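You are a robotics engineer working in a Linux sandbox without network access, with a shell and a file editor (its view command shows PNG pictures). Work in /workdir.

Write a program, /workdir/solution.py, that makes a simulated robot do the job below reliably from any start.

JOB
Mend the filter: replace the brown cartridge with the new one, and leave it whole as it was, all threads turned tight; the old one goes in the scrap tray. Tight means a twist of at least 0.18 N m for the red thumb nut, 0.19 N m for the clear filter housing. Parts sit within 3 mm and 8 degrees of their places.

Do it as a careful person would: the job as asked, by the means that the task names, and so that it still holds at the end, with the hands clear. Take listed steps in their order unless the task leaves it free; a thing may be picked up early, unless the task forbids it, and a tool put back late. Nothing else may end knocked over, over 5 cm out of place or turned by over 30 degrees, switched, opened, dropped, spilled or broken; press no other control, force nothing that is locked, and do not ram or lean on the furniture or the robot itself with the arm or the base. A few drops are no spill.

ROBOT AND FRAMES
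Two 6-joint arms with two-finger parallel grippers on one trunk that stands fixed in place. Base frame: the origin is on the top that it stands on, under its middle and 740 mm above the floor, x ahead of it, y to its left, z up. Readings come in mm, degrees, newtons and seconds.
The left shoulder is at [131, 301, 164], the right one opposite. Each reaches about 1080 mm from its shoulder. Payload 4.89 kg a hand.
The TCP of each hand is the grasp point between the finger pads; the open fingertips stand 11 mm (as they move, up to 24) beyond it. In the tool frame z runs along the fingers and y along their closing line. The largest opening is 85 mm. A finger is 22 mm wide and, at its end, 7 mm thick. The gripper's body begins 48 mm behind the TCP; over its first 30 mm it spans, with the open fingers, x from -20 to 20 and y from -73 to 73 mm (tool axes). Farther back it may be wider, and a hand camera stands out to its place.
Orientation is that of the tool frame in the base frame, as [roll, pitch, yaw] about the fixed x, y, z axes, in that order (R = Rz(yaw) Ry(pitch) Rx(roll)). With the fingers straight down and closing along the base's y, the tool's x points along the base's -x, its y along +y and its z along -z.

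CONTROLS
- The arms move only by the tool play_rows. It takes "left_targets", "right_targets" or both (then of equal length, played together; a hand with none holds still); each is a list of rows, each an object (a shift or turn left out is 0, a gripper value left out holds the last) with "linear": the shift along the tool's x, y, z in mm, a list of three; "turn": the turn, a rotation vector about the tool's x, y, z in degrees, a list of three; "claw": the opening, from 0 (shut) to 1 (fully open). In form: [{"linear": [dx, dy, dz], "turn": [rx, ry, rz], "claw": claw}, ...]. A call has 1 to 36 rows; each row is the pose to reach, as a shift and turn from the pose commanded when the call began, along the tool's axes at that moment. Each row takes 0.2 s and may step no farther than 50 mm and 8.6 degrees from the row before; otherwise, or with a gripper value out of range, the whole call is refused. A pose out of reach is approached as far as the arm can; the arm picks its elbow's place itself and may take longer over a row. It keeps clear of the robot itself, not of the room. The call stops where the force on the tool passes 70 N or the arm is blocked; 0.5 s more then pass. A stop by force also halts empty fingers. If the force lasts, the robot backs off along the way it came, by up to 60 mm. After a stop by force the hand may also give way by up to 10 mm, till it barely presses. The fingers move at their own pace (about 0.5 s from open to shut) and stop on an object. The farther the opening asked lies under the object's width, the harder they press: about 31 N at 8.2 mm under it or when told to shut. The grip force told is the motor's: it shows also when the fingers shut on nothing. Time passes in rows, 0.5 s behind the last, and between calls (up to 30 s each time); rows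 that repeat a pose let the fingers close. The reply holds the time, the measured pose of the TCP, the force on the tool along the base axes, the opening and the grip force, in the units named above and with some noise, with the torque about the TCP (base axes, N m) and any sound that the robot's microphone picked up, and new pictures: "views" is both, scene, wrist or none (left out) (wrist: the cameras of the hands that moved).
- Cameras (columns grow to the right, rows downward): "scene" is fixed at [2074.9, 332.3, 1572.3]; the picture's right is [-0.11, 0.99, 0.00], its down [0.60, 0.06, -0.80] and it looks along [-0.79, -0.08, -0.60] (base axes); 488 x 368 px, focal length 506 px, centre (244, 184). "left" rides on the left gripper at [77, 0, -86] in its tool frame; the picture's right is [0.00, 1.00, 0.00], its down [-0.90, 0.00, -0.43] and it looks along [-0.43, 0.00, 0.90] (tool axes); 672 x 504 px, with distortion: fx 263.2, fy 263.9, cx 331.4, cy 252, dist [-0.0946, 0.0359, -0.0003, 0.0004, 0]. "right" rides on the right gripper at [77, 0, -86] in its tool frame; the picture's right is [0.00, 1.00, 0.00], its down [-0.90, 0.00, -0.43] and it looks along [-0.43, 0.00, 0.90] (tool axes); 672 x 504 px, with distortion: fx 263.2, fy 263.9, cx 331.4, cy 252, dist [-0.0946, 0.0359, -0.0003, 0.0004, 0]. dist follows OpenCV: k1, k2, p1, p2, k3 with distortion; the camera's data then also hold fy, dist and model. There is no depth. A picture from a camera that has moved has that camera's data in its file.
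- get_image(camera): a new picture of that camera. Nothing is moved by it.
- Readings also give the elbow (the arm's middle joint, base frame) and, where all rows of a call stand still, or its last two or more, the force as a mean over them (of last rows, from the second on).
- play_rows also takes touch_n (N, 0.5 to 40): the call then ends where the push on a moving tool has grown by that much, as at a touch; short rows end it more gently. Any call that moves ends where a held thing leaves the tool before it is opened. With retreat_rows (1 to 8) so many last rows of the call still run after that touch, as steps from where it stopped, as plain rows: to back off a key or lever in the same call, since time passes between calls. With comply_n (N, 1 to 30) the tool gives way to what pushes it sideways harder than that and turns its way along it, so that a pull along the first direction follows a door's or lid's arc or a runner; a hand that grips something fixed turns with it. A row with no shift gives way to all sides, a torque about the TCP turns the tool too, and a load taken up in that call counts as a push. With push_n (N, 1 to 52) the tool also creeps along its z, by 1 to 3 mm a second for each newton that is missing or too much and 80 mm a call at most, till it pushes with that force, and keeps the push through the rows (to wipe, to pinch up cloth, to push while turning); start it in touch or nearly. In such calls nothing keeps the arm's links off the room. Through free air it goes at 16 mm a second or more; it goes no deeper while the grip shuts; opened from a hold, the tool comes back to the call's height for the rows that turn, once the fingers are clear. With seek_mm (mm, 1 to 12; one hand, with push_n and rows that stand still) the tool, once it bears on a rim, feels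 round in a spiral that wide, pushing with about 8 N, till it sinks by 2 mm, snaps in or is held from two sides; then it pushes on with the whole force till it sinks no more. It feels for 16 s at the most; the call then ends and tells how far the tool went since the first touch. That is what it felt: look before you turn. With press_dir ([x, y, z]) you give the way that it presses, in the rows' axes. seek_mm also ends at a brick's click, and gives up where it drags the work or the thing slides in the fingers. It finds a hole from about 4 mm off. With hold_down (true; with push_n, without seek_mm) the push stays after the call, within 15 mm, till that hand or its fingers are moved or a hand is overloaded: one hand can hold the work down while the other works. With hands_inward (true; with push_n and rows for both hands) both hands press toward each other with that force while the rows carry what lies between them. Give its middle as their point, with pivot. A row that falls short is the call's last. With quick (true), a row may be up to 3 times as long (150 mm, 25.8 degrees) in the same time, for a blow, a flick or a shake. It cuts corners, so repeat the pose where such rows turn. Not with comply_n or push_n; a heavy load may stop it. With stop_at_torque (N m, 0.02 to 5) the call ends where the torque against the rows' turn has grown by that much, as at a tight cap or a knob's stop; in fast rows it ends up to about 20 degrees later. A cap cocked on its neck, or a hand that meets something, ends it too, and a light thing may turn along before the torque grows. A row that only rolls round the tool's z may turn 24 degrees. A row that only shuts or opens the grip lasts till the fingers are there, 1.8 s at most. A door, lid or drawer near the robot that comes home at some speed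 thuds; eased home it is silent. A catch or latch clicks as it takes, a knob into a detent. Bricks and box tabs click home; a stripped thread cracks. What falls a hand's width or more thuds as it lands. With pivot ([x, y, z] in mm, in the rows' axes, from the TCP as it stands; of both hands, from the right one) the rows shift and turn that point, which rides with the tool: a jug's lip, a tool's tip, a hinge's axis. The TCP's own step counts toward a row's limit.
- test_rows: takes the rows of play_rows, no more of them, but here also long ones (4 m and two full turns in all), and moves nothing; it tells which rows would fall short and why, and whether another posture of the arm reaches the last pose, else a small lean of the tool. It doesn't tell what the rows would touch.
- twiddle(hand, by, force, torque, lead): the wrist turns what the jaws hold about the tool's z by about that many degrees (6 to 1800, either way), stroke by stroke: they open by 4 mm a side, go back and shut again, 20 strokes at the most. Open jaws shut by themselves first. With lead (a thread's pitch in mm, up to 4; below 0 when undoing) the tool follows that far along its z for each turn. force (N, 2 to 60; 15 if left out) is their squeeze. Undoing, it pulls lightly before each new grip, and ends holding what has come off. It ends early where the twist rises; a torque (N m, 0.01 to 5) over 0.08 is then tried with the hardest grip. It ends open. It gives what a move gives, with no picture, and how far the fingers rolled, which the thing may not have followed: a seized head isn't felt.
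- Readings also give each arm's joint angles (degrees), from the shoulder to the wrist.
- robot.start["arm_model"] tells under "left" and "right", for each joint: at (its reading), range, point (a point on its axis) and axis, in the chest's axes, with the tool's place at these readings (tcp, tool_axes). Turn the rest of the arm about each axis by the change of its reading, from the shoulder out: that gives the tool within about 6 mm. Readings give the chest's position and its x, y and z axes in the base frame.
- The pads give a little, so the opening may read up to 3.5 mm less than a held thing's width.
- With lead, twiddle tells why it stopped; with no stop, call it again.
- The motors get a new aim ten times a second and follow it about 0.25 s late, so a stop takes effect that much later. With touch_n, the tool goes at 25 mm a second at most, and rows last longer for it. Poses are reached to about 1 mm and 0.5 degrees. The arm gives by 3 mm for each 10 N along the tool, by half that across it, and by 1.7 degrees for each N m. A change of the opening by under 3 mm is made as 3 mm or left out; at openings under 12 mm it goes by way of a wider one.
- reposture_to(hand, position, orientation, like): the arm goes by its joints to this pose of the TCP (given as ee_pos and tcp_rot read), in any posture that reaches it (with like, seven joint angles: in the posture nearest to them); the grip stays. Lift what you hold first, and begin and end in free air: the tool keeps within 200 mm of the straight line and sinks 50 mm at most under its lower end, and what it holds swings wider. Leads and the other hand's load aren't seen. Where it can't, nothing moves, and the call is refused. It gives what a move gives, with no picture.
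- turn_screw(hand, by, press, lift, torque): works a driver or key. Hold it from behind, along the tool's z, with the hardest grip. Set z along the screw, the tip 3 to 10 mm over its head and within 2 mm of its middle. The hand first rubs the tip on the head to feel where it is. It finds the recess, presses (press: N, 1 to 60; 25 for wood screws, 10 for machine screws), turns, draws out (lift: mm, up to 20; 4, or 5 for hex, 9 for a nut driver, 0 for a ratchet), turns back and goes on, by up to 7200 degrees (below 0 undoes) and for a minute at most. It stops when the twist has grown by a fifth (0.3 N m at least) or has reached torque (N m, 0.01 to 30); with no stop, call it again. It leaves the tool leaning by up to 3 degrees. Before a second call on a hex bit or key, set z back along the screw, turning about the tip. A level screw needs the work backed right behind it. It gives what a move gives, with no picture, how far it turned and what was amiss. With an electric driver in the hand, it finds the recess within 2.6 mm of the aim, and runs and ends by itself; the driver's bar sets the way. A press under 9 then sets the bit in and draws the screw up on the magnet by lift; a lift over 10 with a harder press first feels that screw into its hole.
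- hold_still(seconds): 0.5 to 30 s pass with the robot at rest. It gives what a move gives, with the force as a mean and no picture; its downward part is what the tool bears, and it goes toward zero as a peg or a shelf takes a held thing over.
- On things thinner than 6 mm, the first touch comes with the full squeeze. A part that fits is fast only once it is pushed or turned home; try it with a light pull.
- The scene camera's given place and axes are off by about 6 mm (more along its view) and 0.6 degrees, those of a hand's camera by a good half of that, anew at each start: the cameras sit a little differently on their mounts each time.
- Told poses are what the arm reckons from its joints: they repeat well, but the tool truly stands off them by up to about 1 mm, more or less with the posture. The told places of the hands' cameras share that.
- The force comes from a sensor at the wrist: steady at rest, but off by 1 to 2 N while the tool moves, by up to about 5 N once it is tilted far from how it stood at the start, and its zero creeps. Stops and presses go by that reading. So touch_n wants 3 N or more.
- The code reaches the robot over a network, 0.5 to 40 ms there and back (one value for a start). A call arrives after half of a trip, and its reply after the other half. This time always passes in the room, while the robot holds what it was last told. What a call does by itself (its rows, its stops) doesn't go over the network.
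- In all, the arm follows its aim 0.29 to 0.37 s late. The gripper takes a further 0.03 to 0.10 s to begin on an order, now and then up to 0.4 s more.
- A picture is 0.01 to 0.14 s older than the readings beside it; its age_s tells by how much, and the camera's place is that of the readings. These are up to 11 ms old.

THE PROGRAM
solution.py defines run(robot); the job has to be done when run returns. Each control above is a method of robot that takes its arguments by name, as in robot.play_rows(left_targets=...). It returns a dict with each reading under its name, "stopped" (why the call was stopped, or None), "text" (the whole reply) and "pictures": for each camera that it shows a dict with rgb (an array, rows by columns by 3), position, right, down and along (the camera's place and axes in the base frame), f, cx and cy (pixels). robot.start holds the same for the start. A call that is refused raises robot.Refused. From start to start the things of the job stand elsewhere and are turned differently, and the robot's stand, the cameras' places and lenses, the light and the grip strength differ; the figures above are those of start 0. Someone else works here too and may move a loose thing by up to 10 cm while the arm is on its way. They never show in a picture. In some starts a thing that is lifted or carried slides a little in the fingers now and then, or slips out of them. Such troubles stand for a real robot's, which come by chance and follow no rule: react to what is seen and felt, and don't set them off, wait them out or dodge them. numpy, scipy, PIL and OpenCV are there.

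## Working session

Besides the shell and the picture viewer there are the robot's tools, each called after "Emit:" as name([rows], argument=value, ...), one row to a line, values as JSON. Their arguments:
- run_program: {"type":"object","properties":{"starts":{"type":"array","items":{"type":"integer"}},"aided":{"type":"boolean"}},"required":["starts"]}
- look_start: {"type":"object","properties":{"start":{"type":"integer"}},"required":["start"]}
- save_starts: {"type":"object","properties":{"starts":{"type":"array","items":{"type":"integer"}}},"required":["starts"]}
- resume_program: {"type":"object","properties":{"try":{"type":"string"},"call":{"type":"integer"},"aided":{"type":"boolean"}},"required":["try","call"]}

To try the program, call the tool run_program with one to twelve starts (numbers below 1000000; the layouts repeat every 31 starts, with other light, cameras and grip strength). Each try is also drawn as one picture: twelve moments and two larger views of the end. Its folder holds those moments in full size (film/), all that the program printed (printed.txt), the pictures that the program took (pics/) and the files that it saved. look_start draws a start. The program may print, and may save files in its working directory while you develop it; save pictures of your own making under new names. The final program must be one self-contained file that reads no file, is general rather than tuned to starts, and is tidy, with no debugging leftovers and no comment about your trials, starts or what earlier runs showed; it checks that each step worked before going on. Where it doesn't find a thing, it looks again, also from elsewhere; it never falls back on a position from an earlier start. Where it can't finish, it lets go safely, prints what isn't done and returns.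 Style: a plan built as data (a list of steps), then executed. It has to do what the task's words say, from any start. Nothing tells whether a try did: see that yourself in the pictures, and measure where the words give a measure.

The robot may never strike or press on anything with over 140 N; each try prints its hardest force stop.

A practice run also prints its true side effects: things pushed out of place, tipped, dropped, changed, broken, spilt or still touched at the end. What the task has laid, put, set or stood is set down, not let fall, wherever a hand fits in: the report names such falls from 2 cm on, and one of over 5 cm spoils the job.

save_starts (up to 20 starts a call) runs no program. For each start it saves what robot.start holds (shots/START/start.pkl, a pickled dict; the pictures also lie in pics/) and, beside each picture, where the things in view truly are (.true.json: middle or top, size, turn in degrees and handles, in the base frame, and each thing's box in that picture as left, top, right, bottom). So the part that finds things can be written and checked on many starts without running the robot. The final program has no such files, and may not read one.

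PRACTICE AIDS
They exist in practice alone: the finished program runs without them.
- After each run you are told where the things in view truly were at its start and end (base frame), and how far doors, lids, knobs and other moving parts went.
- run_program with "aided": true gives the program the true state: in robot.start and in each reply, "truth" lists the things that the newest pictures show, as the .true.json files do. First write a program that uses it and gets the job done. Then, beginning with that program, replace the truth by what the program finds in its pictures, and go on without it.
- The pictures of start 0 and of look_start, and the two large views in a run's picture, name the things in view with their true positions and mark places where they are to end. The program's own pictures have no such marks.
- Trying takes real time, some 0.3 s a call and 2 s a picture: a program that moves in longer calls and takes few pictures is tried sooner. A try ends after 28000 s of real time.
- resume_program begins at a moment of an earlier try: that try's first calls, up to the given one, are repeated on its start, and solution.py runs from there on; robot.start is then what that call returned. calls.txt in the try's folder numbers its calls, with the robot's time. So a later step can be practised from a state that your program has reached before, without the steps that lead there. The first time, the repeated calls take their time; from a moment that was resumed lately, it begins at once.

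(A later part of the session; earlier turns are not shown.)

```bash
cd /workdir && cat src/b1_view.py src/b2_find.py
```

```text
# --------------------------------------------------------------------------- pictures

class View:
    """A hand's picture. `eye` is the camera's told place on the tool, `mount` its shift and turn (rad) from there."""

    def __init__(self, picture, tcp, axes, gap, eye, mount):
        self.rgb, self.tcp, self.tool, self.gap = picture["rgb"], tcp, axes, gap
        self.told = tcp + axes @ eye, np.stack([picture[k] for k in ("right", "down", "along")], 1)
        self.lens = np.array([[picture["f"], 0, picture["cx"]], [0, picture["fy"], picture["cy"]], [0, 0, 1.0]])
        self.dist = np.array(picture["dist"], float)
        self.colour = cv2.GaussianBlur(self.rgb.astype(np.float32), (0, 0), 0.7)
        self.remount(mount)
        self.clear = self.unhidden()
        spread, top = np.ptp(self.colour, axis=2), self.colour.max(2)
        grey = self.colour[(spread < 0.3 * top) & (top > 50) & (top < 240)]
        cast = np.median(grey / grey.mean(1, keepdims=True), 0) if len(grey) else np.ones(3, np.float32)
        self.hsv = cv2.cvtColor(self.colour / cast, cv2.COLOR_RGB2HSV)

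    def remount(self, mount):
        self.eye = self.told[0] + self.told[1] @ mount[:3]
        self.axes = self.told[1] @ Rotation.from_rotvec(mount[3:]).as_matrix()

    def pixels(self, points):
        c = (np.asarray(points, float) - self.eye) @ self.axes
        depth = np.maximum(c[..., 2], 1e-3)
        x, y = np.clip(c[..., 0] / depth, -9, 9), np.clip(c[..., 1] / depth, -9, 9)
        k1, k2, p1, p2, k3 = self.dist
        r = x * x + y * y
        x, y = x * k + 2 * p1 * x * y + p2 * (r + 2 * x * x), y * k + p1 * (r + 2 * y * y) + 2 * p2 * x * y
        return np.stack([self.lens[0, 0] * x + self.lens[0, 2], self.lens[1, 1] * y + self.lens[1, 2]], -1)

    def rays(self, pixels):
        flat = cv2.undistortPointsIter(np.asarray(pixels, float).reshape(-1, 1, 2), self.lens, self.dist, None, None,
                                       (cv2.TERM_CRITERIA_COUNT, 20, 0)).reshape(-1, 2)
        return unit(np.c_[flat, np.ones(len(flat))] @ self.axes.T)

    def on_level(self, pixels, z):
        rays = self.rays(pixels)
        return self.eye + rays * ((z - self.eye[2]) / np.minimum(rays[:, 2:], -1e-3))

    @staticmethod
    def sample(pixels, image):
        shape = pixels.shape[:-1]
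        uv = pixels.reshape(-1, shape[-1], 2).astype(np.float32)
        out = cv2.remap(image, uv[..., 0], uv[..., 1], cv2.INTER_LINEAR, borderMode=cv2.BORDER_REPLICATE)
        return out.reshape(shape + out.shape[2:])

    def shows(self, points):
        """Which points lie in the picture and are not hidden by the hand itself."""
        return self.sample(self.pixels(points), self.clear) > 0.99

    def unhidden(self):
        """A mask of the pixels that the hand's own fingers and body leave free."""
        tip, y = fingertip(self.gap), self.gap / 2
        boxes = [([-20, -75, -70], [20, 75, -46])]
        for s in (-1, 1):
            for half, y0, y1, z0, z1 in ((11, y, y + 8, tip - 38, tip), (11, y + 6, y + 14, tip - 38, tip - 5),
                                         (20, y - 5, y + 36, -50, tip - 36), (20, 8, 78, -70, tip - 52)):
                boxes.append(([-half, min(s * y0, s * y1), z0], [half, max(s * y0, s * y1), z1]))
        mask = np.pad(np.ones(np.subtract(self.rgb.shape[:2], 8), np.float32), 4)
        for low, high in boxes:
            corners = np.array(list(itertools.product(*np.linspace(np.subtract(low, 1.5), np.add(high, 1.5), 3).T)))
            hull = cv2.convexHull(np.clip(self.pixels(self.tcp + corners @ self.tool.T), -3000, 3000).astype(np.int32))
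            cv2.fillConvexPoly(mask, hull, 0.0)
        return mask

    def likeness(self, colour):
        """How well each pixel fits a named colour, from 0 to 1."""
        hue, saturation, value = np.moveaxis(self.hsv, -1, 0)
        ramp = lambda x, a, b: np.clip((x - a) / (b - a), 0, 1)
        if colour == "white":
            return ramp(saturation, 0.3, 0.2) * ramp(value, 60, 90)
        if colour == "black":
            return ramp(saturation * value, 35, 20) * ramp(value, 115, 85)
        middle, spread, least = {"blue": (217, 20, 0.5), "red": (358, 14, 0.5), "teal": (175, 20, 0.4),
                                 "brown": (28, 12, 0.35)}[colour]
        return (ramp(np.abs(wrap(hue - middle)), spread + 8, spread) * ramp(saturation, least - 0.12, least)
                * ramp(value, 15, 30))


def textured_points(views):
    """Points in space, from corners that are followed through pictures taken a short way apart."""
    greys = [cv2.cvtColor(v.rgb, cv2.COLOR_RGB2GRAY) for v in views]
    corners = cv2.goodFeaturesToTrack(greys[0], 2500, 0.004, 3)
    if corners is None:
        return np.zeros((0, 3))
    tracks, good = [corners[:, 0]], True
    for view, grey in zip(views[1:], greys[1:]):
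        best, least = np.zeros_like(tracks[0]), np.full(len(corners), np.inf)
        for level in (0, 130, 240):
            guess = view.pixels(views[0].on_level(tracks[0], level)).astype(np.float32).reshape(-1, 1, 2)
            found, ok, error = cv2.calcOpticalFlowPyrLK(greys[0], grey, corners, guess, winSize=(11, 11), maxLevel=2,
                                                        flags=cv2.OPTFLOW_USE_INITIAL_FLOW)
            error = np.where(ok[:, 0] > 0, error[:, 0], np.inf)
            best[error < least], least = found[error < least, 0], np.minimum(error, least)
        tracks.append(best)
        good &= least < 25
    across = [np.eye(3) - r[:, :, None] * r[:, None] for r in (v.rays(t) for v, t in zip(views, tracks))]
    points = np.linalg.solve(sum(across) + 1e-9 * np.eye(3), sum(a @ v.eye for a, v in zip(across, views))[..., None])[..., 0]
    for view, track in zip(views, tracks):
        good &= (np.linalg.norm(view.pixels(points) - track, axis=1) < 0.6) & view.shows(points)
    return points[good]
# --------------------------------------------------------------------------- finding things

class Leaflet:
    """The leaning board of instructions. `front` is the middle of its lower edge, `axes` its flat frame."""

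    def __init__(self, front, yaw, half):
        self.front, self.axes, self.half = front, flat_axes(yaw), half
        lean = math.radians(LEAFLET_LEAN)
        self.slope = self.axes @ np.array([[1, 0, 0], [0, math.sin(lean), -math.cos(lean)],
                                           [0, math.cos(lean), math.sin(lean)]])
        self.length = LEAFLET[2] / math.cos(lean)

    def solids(self):
        return [block(self.front + self.slope[:, 1] * self.length / 2, self.slope, [self.half, self.length / 2, 6]),
                block(self.front + self.axes[:, 1] * LEAFLET[1] / 2, self.axes, [self.half, LEAFLET[1] / 2, 4])]

    def hides(self, eye, points):
        a, b = (eye - self.front) @ self.slope, (points - self.front) @ self.slope
        share = a[2] / np.where(np.abs(a[2] - b[..., 2]) < 1e-6, 1e-6, a[2] - b[..., 2])
        hit = a + share[..., None] * (b - a)
        return ((share > 0) & (share < 1.02) & (np.abs(hit[..., 0]) < self.half)
                & (hit[..., 1] > 0) & (hit[..., 1] < self.length))


def find_leaflet(points):
    """The board as a leaning plane through the points of its print, or None. An end not seen is taken as far out."""
    points = points[(points[:, 2] > 15) & (points[:, 2] < LEAFLET[2] + 10) & (np.abs(points[:, :2]).max(1) < 1200)]
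    if len(points) < 30:
        return None
    slant = math.tan(math.radians(LEAFLET_LEAN))
    depth = lambda yaw: points @ heading(yaw + 90) - slant * points[:, 2]
    votes = [np.convolve(np.histogram(depth(yaw), np.arange(-2000, 2000, 4.0))[0], [1, 2, 2, 2, 1], "same")
             for yaw in range(360)]
    yaw, slot = np.unravel_index(np.argmax(votes), np.shape(votes))
    yaw, back = least_squares(lambda p: depth(p[0]) - p[1], [yaw, slot * 4.0 - 1998], loss="cauchy", f_scale=4).x
    along = np.sort(points[np.abs(depth(yaw) - back) < 10] @ heading(yaw))
    first = np.argmax(np.searchsorted(along, along + LEAFLET[0]) - np.arange(len(along)))
    along = along[first:np.searchsorted(along, along[first] + LEAFLET[0])]
    if len(along) < 30:
        return None
    low, high = along[2], along[-3]
    return Leaflet(back * heading(yaw + 90) + (low + high) / 2 * heading(yaw), yaw, LEAFLET[0] - (high - low) / 2)


def level_grid(middle, span, step, z):
    ticks = np.arange(-(span // step), span // step + 1) * step
    x, y = np.meshgrid(middle[0] + ticks, middle[1] + ticks)
    return np.stack([x, y, np.full_like(x, z)], -1)


def edge_field(image):
    """Each pixel's edge direction as a doubled angle (cos, sin), of length near 1 on clear edges."""
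    gx, gy = (cv2.Sobel(np.log(image + 12), cv2.CV_32F, *d, scale=1 / 8) for d in ((1, 0), (0, 1)))
    power = (gx * gx + gy * gy).sum(2) + 0.03 ** 2
    return (gx * gx - gy * gy).sum(2) / power, (2 * gx * gy).sum(2) / power


def evidence(view, part, grid, leaflet):
    """For each point of a level grid, how well the picture shows the part's face centred there (up to 1)."""
    step, pixels = grid[0, 1, 0] - grid[0, 0, 0], view.pixels(grid)
    seen = view.sample(pixels, view.clear) > 0.99
    if leaflet:
        seen &= ~leaflet.hides(view.eye, grid)
    image = view.sample(pixels, view.colour)
    x, y = np.moveaxis(level_grid((0, 0), part.radius + 12, step, 0)[..., :2], -1, 0)
    r, double = np.hypot(x, y), 2 * np.arctan2(y, x)
    mean = lambda values, weights, turn=1: cv2.filter2D((values * seen).astype(np.float32), -1,
                                                        (weights * turn / weights.sum()).astype(np.float32))
    cos, sin = edge_field(image)

    def ring(radius):
        band = np.exp(-0.5 * ((r - radius) / (0.6 * step)) ** 2)
        return np.maximum(mean(cos, band, np.cos(double)) + mean(sin, band, np.sin(double)), 0)

    face = (r > part.bore + 2) & (r < part.radius - 2)
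    fits = view.sample(pixels, view.likeness(part.colour))
    score = mean(fits, face) ** 2 * ring(part.radius)
    if part.colour == "white":
        grey = image.mean(2)
        dark = 1 - mean(grey, r < part.bore - 2) / (mean(grey, face) + 1)
        return np.sqrt(score) * ring(part.bore - 0.5) * np.clip(dark / 0.3, 0, 1)
    if part.colour == "black":
        return np.sqrt(score * ring(part.bore))
    return score * (1 - mean(fits, (r > part.radius + 6) & (r < part.radius + 12)))


def candidates(views, part, middle, span, foot, leaflet, step):
    """Places where the part may stand, the likeliest first, each with its evidence."""
    grid = level_grid(middle, span + part.radius + 12, step, foot + part.face)
    reach = np.ones((3, 3), np.uint8) if len(views) == 1 else np.ones((5, 5), np.uint8)
    total = sum(np.maximum(cv2.dilate(e, reach) * 0.9 + e * 0.1 - 0.15, 0)
                for e in (evidence(v, part, grid, leaflet) for v in views))
    distance = lambda xy: np.hypot(grid[..., 0] - xy[0], grid[..., 1] - xy[1])
    total[distance(middle) > span] = 0
    found = []
    while total.max() > 0.1 and len(found) < 4:
        best = np.unravel_index(total.argmax(), total.shape)
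        found.append((at(grid[best], foot), float(total[best])))
        total[distance(grid[best]) < 30] = 0
    return found


def outline(part, eye):
    """Points on the part's round edges that are seen from `eye`, their tangents, and which are on the bore.

    All is in the part's own frame.
    """
    out = np.array([heading(a) for a in range(0, 360, 4)])
    facing = out @ eye > part.radius
    points = out * part.radius + np.where(facing, part.wall, part.face)[:, None] * UP
    if part.bore:
        points, out = np.r_[points, out[::3] * part.bore + part.face * UP], np.r_[out, out[::3]]
    else:
        over = points + (eye - points) * ((part.height - points[:, 2:]) / (eye[2] - points[:, 2:]))
        free = np.hypot(over[:, 0], over[:, 1]) > part.width / 2 + 3
        points, out = points[free], out[free]
    return points, np.cross(UP, out), np.hypot(points[:, 0], points[:, 1]) < part.radius / 2


def trace(view, part, foot, reach):
    """Look for the part's edges up to `reach` mm beside where they are expected.

    Gives a function that tells by how many mm a part at some place, its bore wider by some mm, misses them.
    """
    points, tangents, inner = outline(part, view.eye - foot)
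    pixels = view.pixels(foot + points)
    along = unit(view.pixels(foot + points + tangents) - pixels)
    normals = np.c_[along[:, 1], -along[:, 0]]
    scale = np.linalg.norm(view.eye - foot - part.face * UP) / view.lens[0, 0]
    offsets = np.linspace(-1, 1, 61) * (reach / scale + 3)
    line = pixels[:, None] + offsets[:, None] * normals[:, None]
    profile = sum(view.sample(line + k * along[:, None], view.colour) for k in (-1, 0, 1)) / 3
    step = offsets[1] - offsets[0]
    slope = np.linalg.norm(gaussian_filter1d(profile, 0.4 / step, axis=1, order=1, mode="nearest"), axis=2) / step
    peak = np.argmax(slope * np.exp(-0.5 * (offsets / (reach / scale)) ** 2), 1)
    strength, beside = slope[np.arange(len(peak)), peak], offsets[peak]
    for _ in range(3):
        ridge = np.maximum(slope - 0.5 * strength[:, None], 0) * (np.abs(offsets - beside[:, None]) < 1.8)
        beside = (ridge @ offsets) / (ridge.sum(1) + 1e-9)
    edges = pixels + beside[:, None] * normals
    free = view.sample(edges + 2 * normals, view.clear) * view.sample(edges - 2 * normals, view.clear) > 0.99
    keep = free & (strength > 3) & (strength > 0.3 * slope.max(1))
    weight = np.minimum(strength / 15, 1) * scale
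    widen = np.cross(tangents, UP) * inner[:, None]

    def misses(place, wider):
        return (((view.pixels(place + points + wider * widen) - edges) * normals).sum(1) * weight)[keep]
    return misses


def measure(view, part, foot, slack):
    """Refine where the upright part is, within about `slack` mm along x, y, z; tell the share of edges that agree."""
    shift = np.zeros(4)
    place = lambda p: foot + p[:3] * slack
    for reach in (4.0, 2.0, 1.2, 1.2):
        misses = trace(view, part, place(shift), reach)
        shift = least_squares(lambda p: np.r_[misses(place(p), p[3]), 0.8 * p], shift, loss="cauchy",
                              f_scale=reach / 4).x
    agree = np.abs(misses(place(shift), shift[3])) < 0.6
    return place(shift), agree.sum() / len(outline(part, view.eye - foot)[0])


def calibrate(sightings, axis):
    """From pictures (view, part) of parts that are screwed on: the filter's axis, the camera's mount, the mean miss."""
    fit, scale = np.r_[axis[:2], np.zeros(6)], np.array([3, 3, 3, 0.006, 0.006, 0.006])
    places = []
    for view, part in sightings:
        found = candidates([view], part, axis, 25, part.seat, None, 1.0) or [(at(axis, part.seat), 0)]
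        places.append(measure(view, part, found[0][0], (5, 5, 2))[0])
    for _ in range(3):
        traces = [trace(view, part, place, 1.5) for (view, part), place in zip(sightings, places)]

        def misses(p):
            for view, _ in sightings:
                view.remount(p[2:] * scale)
            return np.concatenate([t(at(p, part.seat), 0) for t, (_, part) in zip(traces, sightings)] + [1.5 * p[2:]])
        fit = least_squares(misses, fit, loss="soft_l1", f_scale=0.25).x
        miss = np.abs(misses(fit)).mean()
        places = [at(fit, part.seat) for _, part in sightings]
    return at(fit, 0), fit[2:] * scale, miss


def find_turn(views, axis):
    """How the filter's base is turned: by its straight edges, and the blue inlet on its back."""
    grid = level_grid(axis, 110, 1.5, PLATE[2])
    fields = []
    for view in views:
        pixels = view.pixels(grid)
        fields.append(np.stack(edge_field(view.sample(pixels, view.colour)), -1) * view.shows(grid)[..., None])
    field, blue = sum(fields), [v.likeness("blue") for v in views]
    share = np.linspace(-0.85, 0.85, 30)
    sides = [np.c_[share * PLATE[0], np.full(30, s * PLATE[1]), 0 * share] for s in (-1, 1)]
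    ends = [np.c_[np.full(30, s * PLATE[0]), share * PLATE[1], 0 * share] for s in (-1, 1)]

    def straightness(yaw):
        def along(edge):
            beside = [(edge * k) @ flat_axes(yaw).T + at(axis, 0) for k in np.linspace(0.9, 1.1, 11)]
            return View.sample((np.array(beside) - grid[0, 0])[..., :2] / 1.5, field).mean(1) @ heading(2 * yaw)[:2]
        return sum((-along(e)).max() for e in sides) + sum(along(e).max() for e in ends)

    def inlet(yaw):
        points = at(axis, 0) + level_grid(INLET, 8, 2, INLET[2]) @ flat_axes(yaw).T
        return sum((v.sample(v.pixels(points), b) * v.shows(points)).mean() for v, b in zip(views, blue))

    yaw = max(range(0, 180, 2), key=straightness)
    return max((yaw, yaw + 180), key=inlet)


def find_tray(views, middle, span, leaflet):
    """The red tray's middle and turn, or None."""
    step = 3.0 if span < 200 else 5.0
    grid = level_grid(middle, span + 110, step, TRAY[2] - 5)
    red, seen = 0, 0
    for view in views:
        shown = view.shows(grid) & ~(leaflet.hides(view.eye, grid) if leaflet else np.zeros(1, bool))
        red, seen = red + view.sample(view.pixels(grid), view.likeness("red")) * shown, seen + shown
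    red, seen = np.minimum(red / np.maximum(0.7 * seen, 0.7), 1).astype(np.float32), np.minimum(seen, 1).astype(np.float32)
    best = (0.22, None)
    for yaw in range(0, 180, 5):
        x, y = np.moveaxis(np.abs(level_grid((0, 0), 125, step, 0) @ flat_axes(yaw))[..., :2], -1, 0)
        beyond = np.maximum(x - TRAY[0], y - TRAY[1])
        inside, around = (beyond < 0).astype(np.float32), ((beyond > 0) & (beyond < 25)).astype(np.float32)
        score = (cv2.filter2D(1.5 * red - 0.5 * seen, -1, inside) - cv2.filter2D(red, -1, around)) / inside.sum()
        score[np.hypot(grid[..., 0] - middle[0], grid[..., 1] - middle[1]) > span] = 0
        if score.max() > best[0]:
            best = score.max(), (at(grid.reshape(-1, 3)[score.argmax()], 0), yaw)
    return best[1]
```

```bash
cd /workdir && cat src/c_room.py src/d_arm.py
```

```text
# --------------------------------------------------------------------------- room to move

def post(xy, radius, z0, z1):
    """Solids are functions that give the distance from points to their surface."""
    def distance(p):
        a = np.hypot(p[..., 0] - xy[0], p[..., 1] - xy[1]) - radius
        b = np.abs(p[..., 2] - (z0 + z1) / 2) - (z1 - z0) / 2
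        return np.hypot(np.maximum(a, 0), np.maximum(b, 0)) + np.minimum(np.maximum(a, b), 0)
    return distance


def block(middle, axes, half):
    def distance(p):
        q = np.abs((p - middle) @ axes) - half
        return np.linalg.norm(np.maximum(q, 0), axis=-1) + np.minimum(q.max(-1), 0)
    return distance


def bar(a, b, radius):
    a, d = np.asarray(a, float), np.asarray(b, float) - a

    def distance(p):
        t = np.clip(((p - a) * d).sum(-1) / (d * d).sum(-1), 0, 1)
        return np.linalg.norm(p - a - t[..., None] * d, axis=-1) - radius
    return distance


def flat_axes(yaw):
    return np.stack([heading(yaw), heading(yaw + 90), UP], 1)


TRUNK = [post((0, 0), 50, 0, 100), block(np.array([-10.0, 0, 98]), np.eye(3), np.array([93, 30, 15])),
         bar((0, 0, 112), (-170, 0, 900), 22)]


def hand_balls(gap):
    """The hand as balls [x, y, z, radius] in the tool's frame."""
    tip, y = fingertip(gap), gap / 2
    balls = [(0, 0, -110, 40), (0, 0, -150, 40), (0, 0, -195, 42), (80, 0, -93, 22), (55, 0, -108, 14),
             (-42, 0, -90, 22), (-42, 0, -108, 20), (0, 0, -68, 22)]
    for s in (-1, 1):
        balls += [(x, s * (y + 6), tip - z, 7) for x in (-5, 5) for z in (7, 19, 31)]
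        balls += [(0, s * (y + 15), tip - 49, 18), (0, s * (y / 2 + 35), (tip - 49 - 72) / 2, 19),
                  (0, s * 55, -72, 19), (0, s * 24, -68, 22)]
    return np.array(balls, float)


def load_balls(part, held):
    """A held part as balls in the tool's frame."""
    up = tool_axes(0, part.tilt).T @ UP
    low, high = min(12, part.face / 2), max(part.face - 12, part.face / 2)
    return np.array([np.r_[held + h * up, part.radius + 2] for h in np.linspace(low, high, 2 + int(part.face / 20))])


class Linkage:
    """One arm's joints, worked out for many poses at once."""

    def __init__(self, start, side):
        model = start["arm_model"][side]
        point = np.array(model["point"]) + start["chest position"]
        self.base, self.sense = point[0], 1.0 if side == "right" else -1.0
        self.range = np.array(model["range"])
        across, radial = unit(point[1] - point[0]), np.array(model["axis"][5])
        tcp, finger = np.array(model["tcp"]) + start["chest position"], np.array(model["tool_axes"])[:, 2]
        in_plane = lambda v: np.linalg.norm(v - across * (v @ across))
        self.shoulder, self.offset = (point[1] - point[0]) @ across, (point[5] - point[0]) @ across
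        self.wrist_width = (point[5] - point[4]) @ across
        self.upper, self.fore = in_plane(point[3] - point[1]), in_plane(point[4] - point[3])
        self.wrist, self.tool = abs((tcp - point[5]) @ radial), (tcp - point[5]) @ finger

    def solve(self, poses):
        """For each pose: whether it is in reach, the last joint's angle, and the links as (from, to, radius)."""
        axes = tool_axes(poses[:, 3], poses[:, 4])
        x, z = axes[:, :, 0], axes[:, :, 2]
        wrist = poses[:, :3] - self.tool * z
        d = wrist - self.base
        out = np.sqrt(np.maximum(d[:, 0] ** 2 + d[:, 1] ** 2 - self.offset ** 2, 1.0))
        swing = np.arctan2(d[:, 1], d[:, 0]) - self.sense * np.arctan2(self.offset, out)
        u = np.stack([np.cos(swing), np.sin(swing), 0 * swing], 1)
        n = self.sense * np.cross(UP, u)
        link = -self.sense * unit(np.cross(n, z))
        knee = wrist - self.wrist * link
        r, h = ((knee - self.base) * u).sum(1), knee[:, 2] - self.base[2]
        span = np.hypot(r, h)
        cosine = lambda a, b, c: np.arccos(np.clip((a * a + b * b - c * c) / (2 * a * b), -1, 1))
        bend = 180 - np.degrees(cosine(self.upper, self.fore, span))
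        rise = np.arctan2(h, r) + cosine(self.upper, span, self.fore)
        roll = self.sense * np.degrees(np.arctan2((np.cross(-link, x) * z).sum(1), -(link * x).sum(1)))
        ok = ((bend > 25) & (bend < self.range[3, 1] - 8) & (out > 150) & (np.abs((n * z).sum(1)) < 0.85)
              & (np.abs(roll) < self.range[6, 1] - 8) & (np.abs(wrap(np.degrees(swing))) < self.range[0, 1] - 10))
        base = np.broadcast_to(self.base, u.shape)
        elbow = base + self.upper * (np.cos(rise)[:, None] * u + np.sin(rise)[:, None] * UP)
        fore = self.offset - self.wrist_width
        links = [(base * [1, 1, 0], base, 68), (base, base + (self.shoulder + 8) * n, 64),
                 (base + self.shoulder * n, elbow + self.shoulder * n, 48),
                 (elbow + (self.shoulder + 8) * n, elbow + fore * n, 64),
                 (elbow + fore * n, knee - self.wrist_width * n, 42),
                 (knee - (self.wrist_width + 12) * n, knee, 46), (knee - 12 * link, wrist, 46),
                 (wrist - 12 * z, wrist + 45 * z, 46)]
        return ok, roll, links

    def swing(self, p):
        """The direction that the arm points in at this pose."""
        d = p[:3] - self.tool * tool_axes(p[3], p[4])[:, 2] - self.base
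        return math.degrees(math.atan2(d[1], d[0]) - self.sense * math.asin(self.offset / math.hypot(d[0], d[1])))

    def wrist_at(self, swing, out, z):
        return at(self.base + out * heading(swing) + self.offset * heading(swing + 90 * self.sense), z)

    def solids(self, p):
        """The arm and its hand at one pose."""
        links = self.solve(p[None])[2]
        axes = tool_axes(p[3], p[4])
        hand = [bar(p[:3], p[:3] - 200 * axes[:, 2], 45),
                bar(p[:3] + axes @ [0, -35, -40], p[:3] + axes @ [0, 35, -40], 48),
                bar(p[:3] + axes @ [-40, 0, -95], p[:3] + axes @ [80, 0, -95], 28)]
        return [bar(a[0], b[0], r) for a, b, r in links] + hand

    def room(self, poses, solids, balls):
        """The least distance, for each pose, from the arm and the given balls to the solids and the arm itself."""
        ok, _, links = self.solve(poses)
        hand = poses[:, None, :3] + balls[:, :3] @ tool_axes(poses[:, 3], poses[:, 4]).transpose(0, 2, 1)
        points, radii = [hand], [balls[:, 3]]
        for (a, b, radius), count in zip(links[1:], (3, 12, 3, 12, 4, 3, 2)):
            points.append(a[:, None] + np.linspace(0, 1, count)[:, None] * (b - a)[:, None])
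            radii.append(np.full(count, radius))
        points, radii = np.concatenate(points, 1), np.concatenate(radii)
        least = np.full(len(poses), 999.0)
        for solid in solids:
            least = np.minimum(least, (solid(points) - radii).min(1))
        for a, b, radius in links[:5]:
            least = np.minimum(least, (bar(a[:, None], b[:, None], radius)(hand) - balls[:, 3]).min(1))
        return np.where(ok, least, -999.0)
# --------------------------------------------------------------------------- one arm

class Arm:
    """Moves one hand and keeps its readings, and the pose that it was last told."""

    def __init__(self, robot, side):
        self.robot, self.side = robot, side
        self.linkage = Linkage(robot.start, side)
        self.mount = np.zeros(6)
        self.read(robot.start)
        self.eye = (robot.start["pictures"][side]["position"] - self.tcp) @ self.axes
        self.told = np.r_[self.tcp, 180.0, 0.0]
        self.resync()

    def read(self, reply):
        get = lambda name: reply[f"{self.side}_{name}"]
        self.tcp = np.array(get("ee_pos"), float)
        self.axes = Rotation.from_euler("xyz", get("tcp_rot"), degrees=True).as_matrix()
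        self.force = np.array(reply.get(f"{self.side}_mean force", get("wrist_force")), float)
        self.twist = get("ft_torque")[2]
        self.gap = get("finger_gap")
        self.stopped = reply["stopped"]

    def resync(self, share=1.0):
        """Bring the pose that counts as last told to the measured one, or a share of the way."""
        yaw = math.degrees(math.atan2(self.axes[0, 1], -self.axes[1, 1]))
        tilt = math.degrees(math.atan2(self.axes[2, 0], -self.axes[2, 2]))
        self.told = self.told + share * np.r_[self.tcp - self.told[:3], wrap(yaw - self.told[3]), tilt - self.told[4]]
        old = self.axes if share == 1 else self.told_axes
        turn = Rotation.from_matrix(old.T @ self.axes).as_rotvec()
        self.told_axes = old @ Rotation.from_rotvec(share * turn).as_matrix()

    def off(self, p):
        """How far the hand is from a pose, in mm and in degrees."""
        turn = Rotation.from_matrix(self.axes.T @ tool_axes(p[3], p[4])).magnitude()
        return np.linalg.norm(self.tcp - p[:3]), math.degrees(turn)

    def play(self, poses, gap=None, **options):
        """Go through the poses, one a row; tell whether the last one was reached."""
        while len(poses):
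            count = max(1, int(np.cumprod(np.abs(poses[:36, 3] - self.told[3]) < 179).sum()))
            part, poses = poses[:count], poses[count:]
            turns = Rotation.from_matrix(self.told_axes.T @ tool_axes(part[:, 3], part[:, 4])).as_rotvec(degrees=True)
            rows = [{"linear": ((p[:3] - self.told[:3]) @ self.told_axes).tolist(), "turn": turn.tolist()}
                    for p, turn in zip(part, turns)]
            if gap is not None:
                rows[0]["claw"] = min(1.0, gap / OPEN)
            self.read(self.robot.play_rows(**{f"{self.side}_targets": rows}, **options))
            mm, deg = self.off(part[-1])
            if self.stopped or mm > 6 or deg > 4:
                self.told = min([self.told, *part], key=lambda p: sum(self.off(p)))
                self.resync()
                return False
            self.told, self.told_axes = part[-1].copy(), tool_axes(part[-1, 3], part[-1, 4])
            if "push_n" in options:
                self.resync()
        return True

    def line(self, goal, mm=35.0, deg=7.5, gap=None, **options):
        """A straight move that starts and ends gently."""
        shares = np.linspace(0, 1, len(between(self.told, goal, mm, deg)))
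        if len(shares) > 2:
            shares = np.r_[0, shares[1] / 3, shares[1:-1], 1 - shares[1] / 3, 1]
        return self.play(self.told + shares[1:, None] * (goal - self.told), gap, **options)

    def follow(self, corners, gap=None):
        """Go through free air from corner to corner."""
        for corner in corners:
            if not self.line(corner, gap=gap):
                raise Trouble(f"the {self.side} arm was held up on its way")
            self.resync(0.4)

    def fingers(self, gap):
        self.play(np.array([self.told]), gap)

    def rest(self):
        self.read(self.robot.hold_still(seconds=0.5))

    def look(self):
        reply = self.robot.get_image(camera=self.side)
        self.read(reply)
        return View(reply["pictures"][self.side], self.tcp, self.axes, self.gap, self.eye, self.mount)
```

```bash
cd /workdir && cat src/e_scene.py src/g_plan.py
```

```text
# --------------------------------------------------------------------------- the table, and where there is room

YAWS = np.arange(0.0, 360.0, 10.0)
AMPLE, SCANT = 30.0, 6.0             # room that is enough, and the least that a move may have


class Scene:
    """What is known of the things on the table."""

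    def __init__(self):
        self.leaflet = self.axis = self.turn = self.tray = None
        self.place = {}              # of each part that is not in the hand: the middle of its underside

    def on_rod(self, foot):
        return apart(foot, self.axis) < 8

    def solids(self, but=None, stack=True):
        """All that is in the way, but for what stands right at the place `but`, with or without the filter's parts."""
        solids = TRUNK + (self.leaflet.solids() if self.leaflet else [])
        other = lambda foot: but is None or apart(foot, but) > 12
        if self.turn is not None:
            axes = flat_axes(self.turn)
            foot, mouth = (self.axis + axes @ at(p, TAP[2] / 2) for p in TAP[:2])
            lean = math.degrees(math.atan2(mouth[1] - foot[1], mouth[0] - foot[0]))
            solids += [block((foot + mouth) / 2, flat_axes(lean), [apart(foot, mouth) / 2 + 7, 7, TAP[2] / 2])]
            if other(self.axis):
                solids += [block(self.axis, axes, PLATE), block(self.axis, axes, [PLATE[0] + 18, 12, 6]),
                           post(self.axis + axes @ INLET, 22, 0, 22), post(self.axis, 7, 0, ROD_TOP)]
        if self.tray:
            middle, axes = self.tray[0], flat_axes(self.tray[1])
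            for s in (-1, 1):
                solids += [block(middle + s * (TRAY[0] - 2) * axes[:, 0], axes, [2, TRAY[1], TRAY[2]]),
                           block(middle + s * (TRAY[1] - 2) * axes[:, 1], axes, [TRAY[0], 2, TRAY[2]])]
        return solids + [standing(part, foot) for part, foot in self.place.items()
                         if other(foot) and (stack or not self.on_rod(foot))]

    def hover(self, foot):
        """The place over `foot` to which a part is lifted before it is carried off."""
        return at(foot, ROD_TOP + 20 if self.on_rod(foot) else 100)

    def rooms(self, linkage, solids, part, foot):
        """For each of YAWS, the room that the hand has on its way down to a part at `foot`."""
        feet = np.linspace(foot, self.hover(foot), 5)
        poses = np.array([pose(f, yaw, part.tilt, part.held) for yaw in YAWS for f in feet])
        return linkage.room(poses, solids, hand_balls(part.opening)).reshape(len(YAWS), -1).min(1)

    def stroke(self, linkage, others):
        """The yaws (low, high) between which the hand can roll over the filter, and its room there."""
        solids = self.solids(self.axis) + others
        rooms = np.minimum(*(self.rooms(linkage, solids, p, at(self.axis, p.seat)) for p in (HOUSING, NUT)))
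        for count in (18, 15, 12, 9, 6):
            least = np.min([np.roll(rooms, -k) for k in range(count + 1)], 0)
            first = np.argmax(np.minimum(least, 60) + 0.2 * np.minimum(np.roll(least, 2), np.roll(least, -2)).clip(0, 60))
            if least[first] > min(0.7 * AMPLE, rooms.max() - 3):
                break
        return YAWS[first], YAWS[first] + 10 * count, least[first]

    def duties(self):
        """The parts and places that the hand may still have to reach."""
        duties = [(part, at(self.axis, part.seat)) for part in (NEW, SPACER)]
        duties += [(part, foot) for part, foot in self.place.items() if not self.on_rod(foot) and part is not OLD]
        return duties + ([(OLD, at(self.tray[0], 4))] if self.tray else [])

    def spot(self, linkage, others, part, shunned=()):
        """A bare place near the filter for the part to wait, which leaves room for all the other work."""
        duties = [(p, foot, self.rooms(linkage, self.solids(foot, False) + others, p, foot)) for p, foot in self.duties()]
        solids = self.solids() + others
        grid = level_grid(self.axis, 280, 20, 0).reshape(-1, 3)
        far = np.hypot(*(grid - self.axis)[:, :2].T)
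        free = np.min([solid(grid + z * UP) for solid in solids for z in (4, 30, 100)], 0) - part.radius
        usable = (far < 270) & (far > (165 if part is HOUSING else 100)) & (free > 25)
        if self.tray:
            usable &= block(self.tray[0], flat_axes(self.tray[1]), TRAY)(grid) > 0
        best = (-np.inf, None)
        for i in sorted(np.flatnonzero(usable), key=lambda i: far[i] - 2 * min(free[i], 60)):
            if any(apart(grid[i], p) < 60 for p in shunned):
                continue
            own = roomiest(self.rooms(linkage, solids, part, grid[i]))
            score = min(own, AMPLE)
            for p, foot, rooms in duties:
                if score > best[0] and apart(foot, grid[i]) < 300:
                    after = roomiest(np.minimum(rooms, self.rooms(linkage, [standing(part, grid[i])], p, foot)))
                    score = min(score, after if after < roomiest(rooms) - 1 else AMPLE)
            best = max(best, (score, grid[i]), key=lambda b: b[0])
            if score >= AMPLE:
                break
        if best[0] < SCANT:
            raise Trouble(f"there is no room to set the {part.name} down")
        return best[1]


def standing(part, foot):
    return post(foot, part.radius + 1, foot[2], foot[2] + part.height)


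def roomiest(rooms):
    """The best room that holds for three neighbouring yaws."""
    return np.min([np.roll(rooms, k) for k in (-1, 0, 1)], 0).max()


def route(linkage, start, goal, solids, balls):
    """The corners of a short way with room, or None. The goal's yaw may be changed by a full turn."""
    turn = wrap(goal[3] - start[3])
    ends = [np.r_[goal[:3], start[3] + t, goal[4]] for t in (turn, turn - math.copysign(360, turn))]
    ways = []
    for end in ends:
        ways.append([end])
        for lift in (0, 50, 100, 170, 250):
            a, b = (raised(p, max(start[2], end[2]) + lift - p[2]) for p in (start, end))
            ways.append([a, b, end])
            ways += [[a, (a + b) / 2 + np.r_[r * heading(d), 0, 0], b, end] for r in (100, 220) for d in range(0, 360, 45)]
    wanted = min(0.8 * AMPLE, linkage.room(np.array([start, goal]), solids, balls).min() - 2)
    length = lambda way: np.linalg.norm(np.diff([start, *way], axis=0) * [1, 1, 1, 3, 3], axis=1).sum()
    best = (SCANT, None)
    for way in sorted(ways, key=length):
        way = [b for a, b in zip([start] + way, way) if np.abs(b - a).max() > 1 or b is way[-1]]
        poses = np.concatenate([between(a, b, 20, 8) for a, b in zip([start] + way, way)])
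        if linkage.solve(poses)[0].all():
            room = linkage.room(poses, solids, balls).min()
            if room >= wanted:
                return way
            best = max(best, (room, way), key=lambda b: b[0])
    return best[1]


def arrange(scene, worker, idle):
    """How well the worker can do the job, and the pose in which the idle arm then leaves it most room."""
    swing, solids = idle.linkage.swing(idle.told), scene.solids()
    duties = [(p, foot, scene.rooms(worker.linkage, scene.solids(foot, False), p, foot)) for p, foot in scene.duties()]
    best = (-np.inf, None)
    for change in (0, 15, -15, 30, 45, -30, 60, 75, 90):
        aim = swing - idle.linkage.sense * change
        rest = pose(idle.linkage.wrist_at(aim, 400, 830), aim + 180, 0, (0, 0, -idle.linkage.tool))
        rest[3] = idle.told[3] + wrap(rest[3] - idle.told[3])
        own = idle.linkage.room(between(idle.told, rest, 20, 8), solids + worker.linkage.solids(worker.told), hand_balls(OPEN))
        if own.min() < min(AMPLE, own[0] - 4):
            continue
        others = idle.linkage.solids(rest)
        low, high, room = scene.stroke(worker.linkage, others)
        rooms = [room] + [roomiest(np.minimum(r, scene.rooms(worker.linkage, others, p, foot))) for p, foot, r in duties]
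        score = min(min(rooms), AMPLE) + 0.1 * np.minimum(rooms, 70).mean() + (high - low) / 30 - abs(change) / 60
        best = max(best, (score, rest), key=lambda b: b[0])
    return best
# --------------------------------------------------------------------------- the plan

PLAN = [
    ("look round", Job.survey),
    ("choose the working arm", Job.choose_arm),
    ("measure the filter", Job.measure_filter),
    ("unscrew the housing and set it aside", Job.move, HOUSING, Job.aside),
    ("measure the nut", Job.measure_nut),
    ("unscrew the nut and set it aside", Job.move, NUT, Job.aside),
    ("set the disc aside", Job.move, DISC, Job.aside),
    ("set the carbon block aside", Job.move, CARBON, Job.aside),
    ("set the spacer aside", Job.move, SPACER, Job.aside),
    ("put the brown cartridge in the scrap tray", Job.move, OLD, Job.into_tray),
    ("put the new cartridge on", Job.move, NEW, Job.onto_rod),
    ("put the spacer back", Job.move, SPACER, Job.onto_rod),
    ("put the carbon block back", Job.move, CARBON, Job.onto_rod),
    ("put the disc back", Job.move, DISC, Job.onto_rod),
    ("screw the nut on tight", Job.move, NUT, Job.onto_rod),
    ("screw the housing on tight", Job.move, HOUSING, Job.onto_rod),
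    ("take the hand away", Job.withdraw),
]


def run(robot):
    job = Job(robot)
    for number, (name, step, *arguments) in enumerate(PLAN):
        try:
            step(job, *arguments)
        except (Trouble, robot.Refused) as trouble:
            print(f"Stopped: {trouble}.")
            print("Not done:", "; ".join(entry[0] for entry in PLAN[number:]) + ".")
            return
        print("Done:", name)
```

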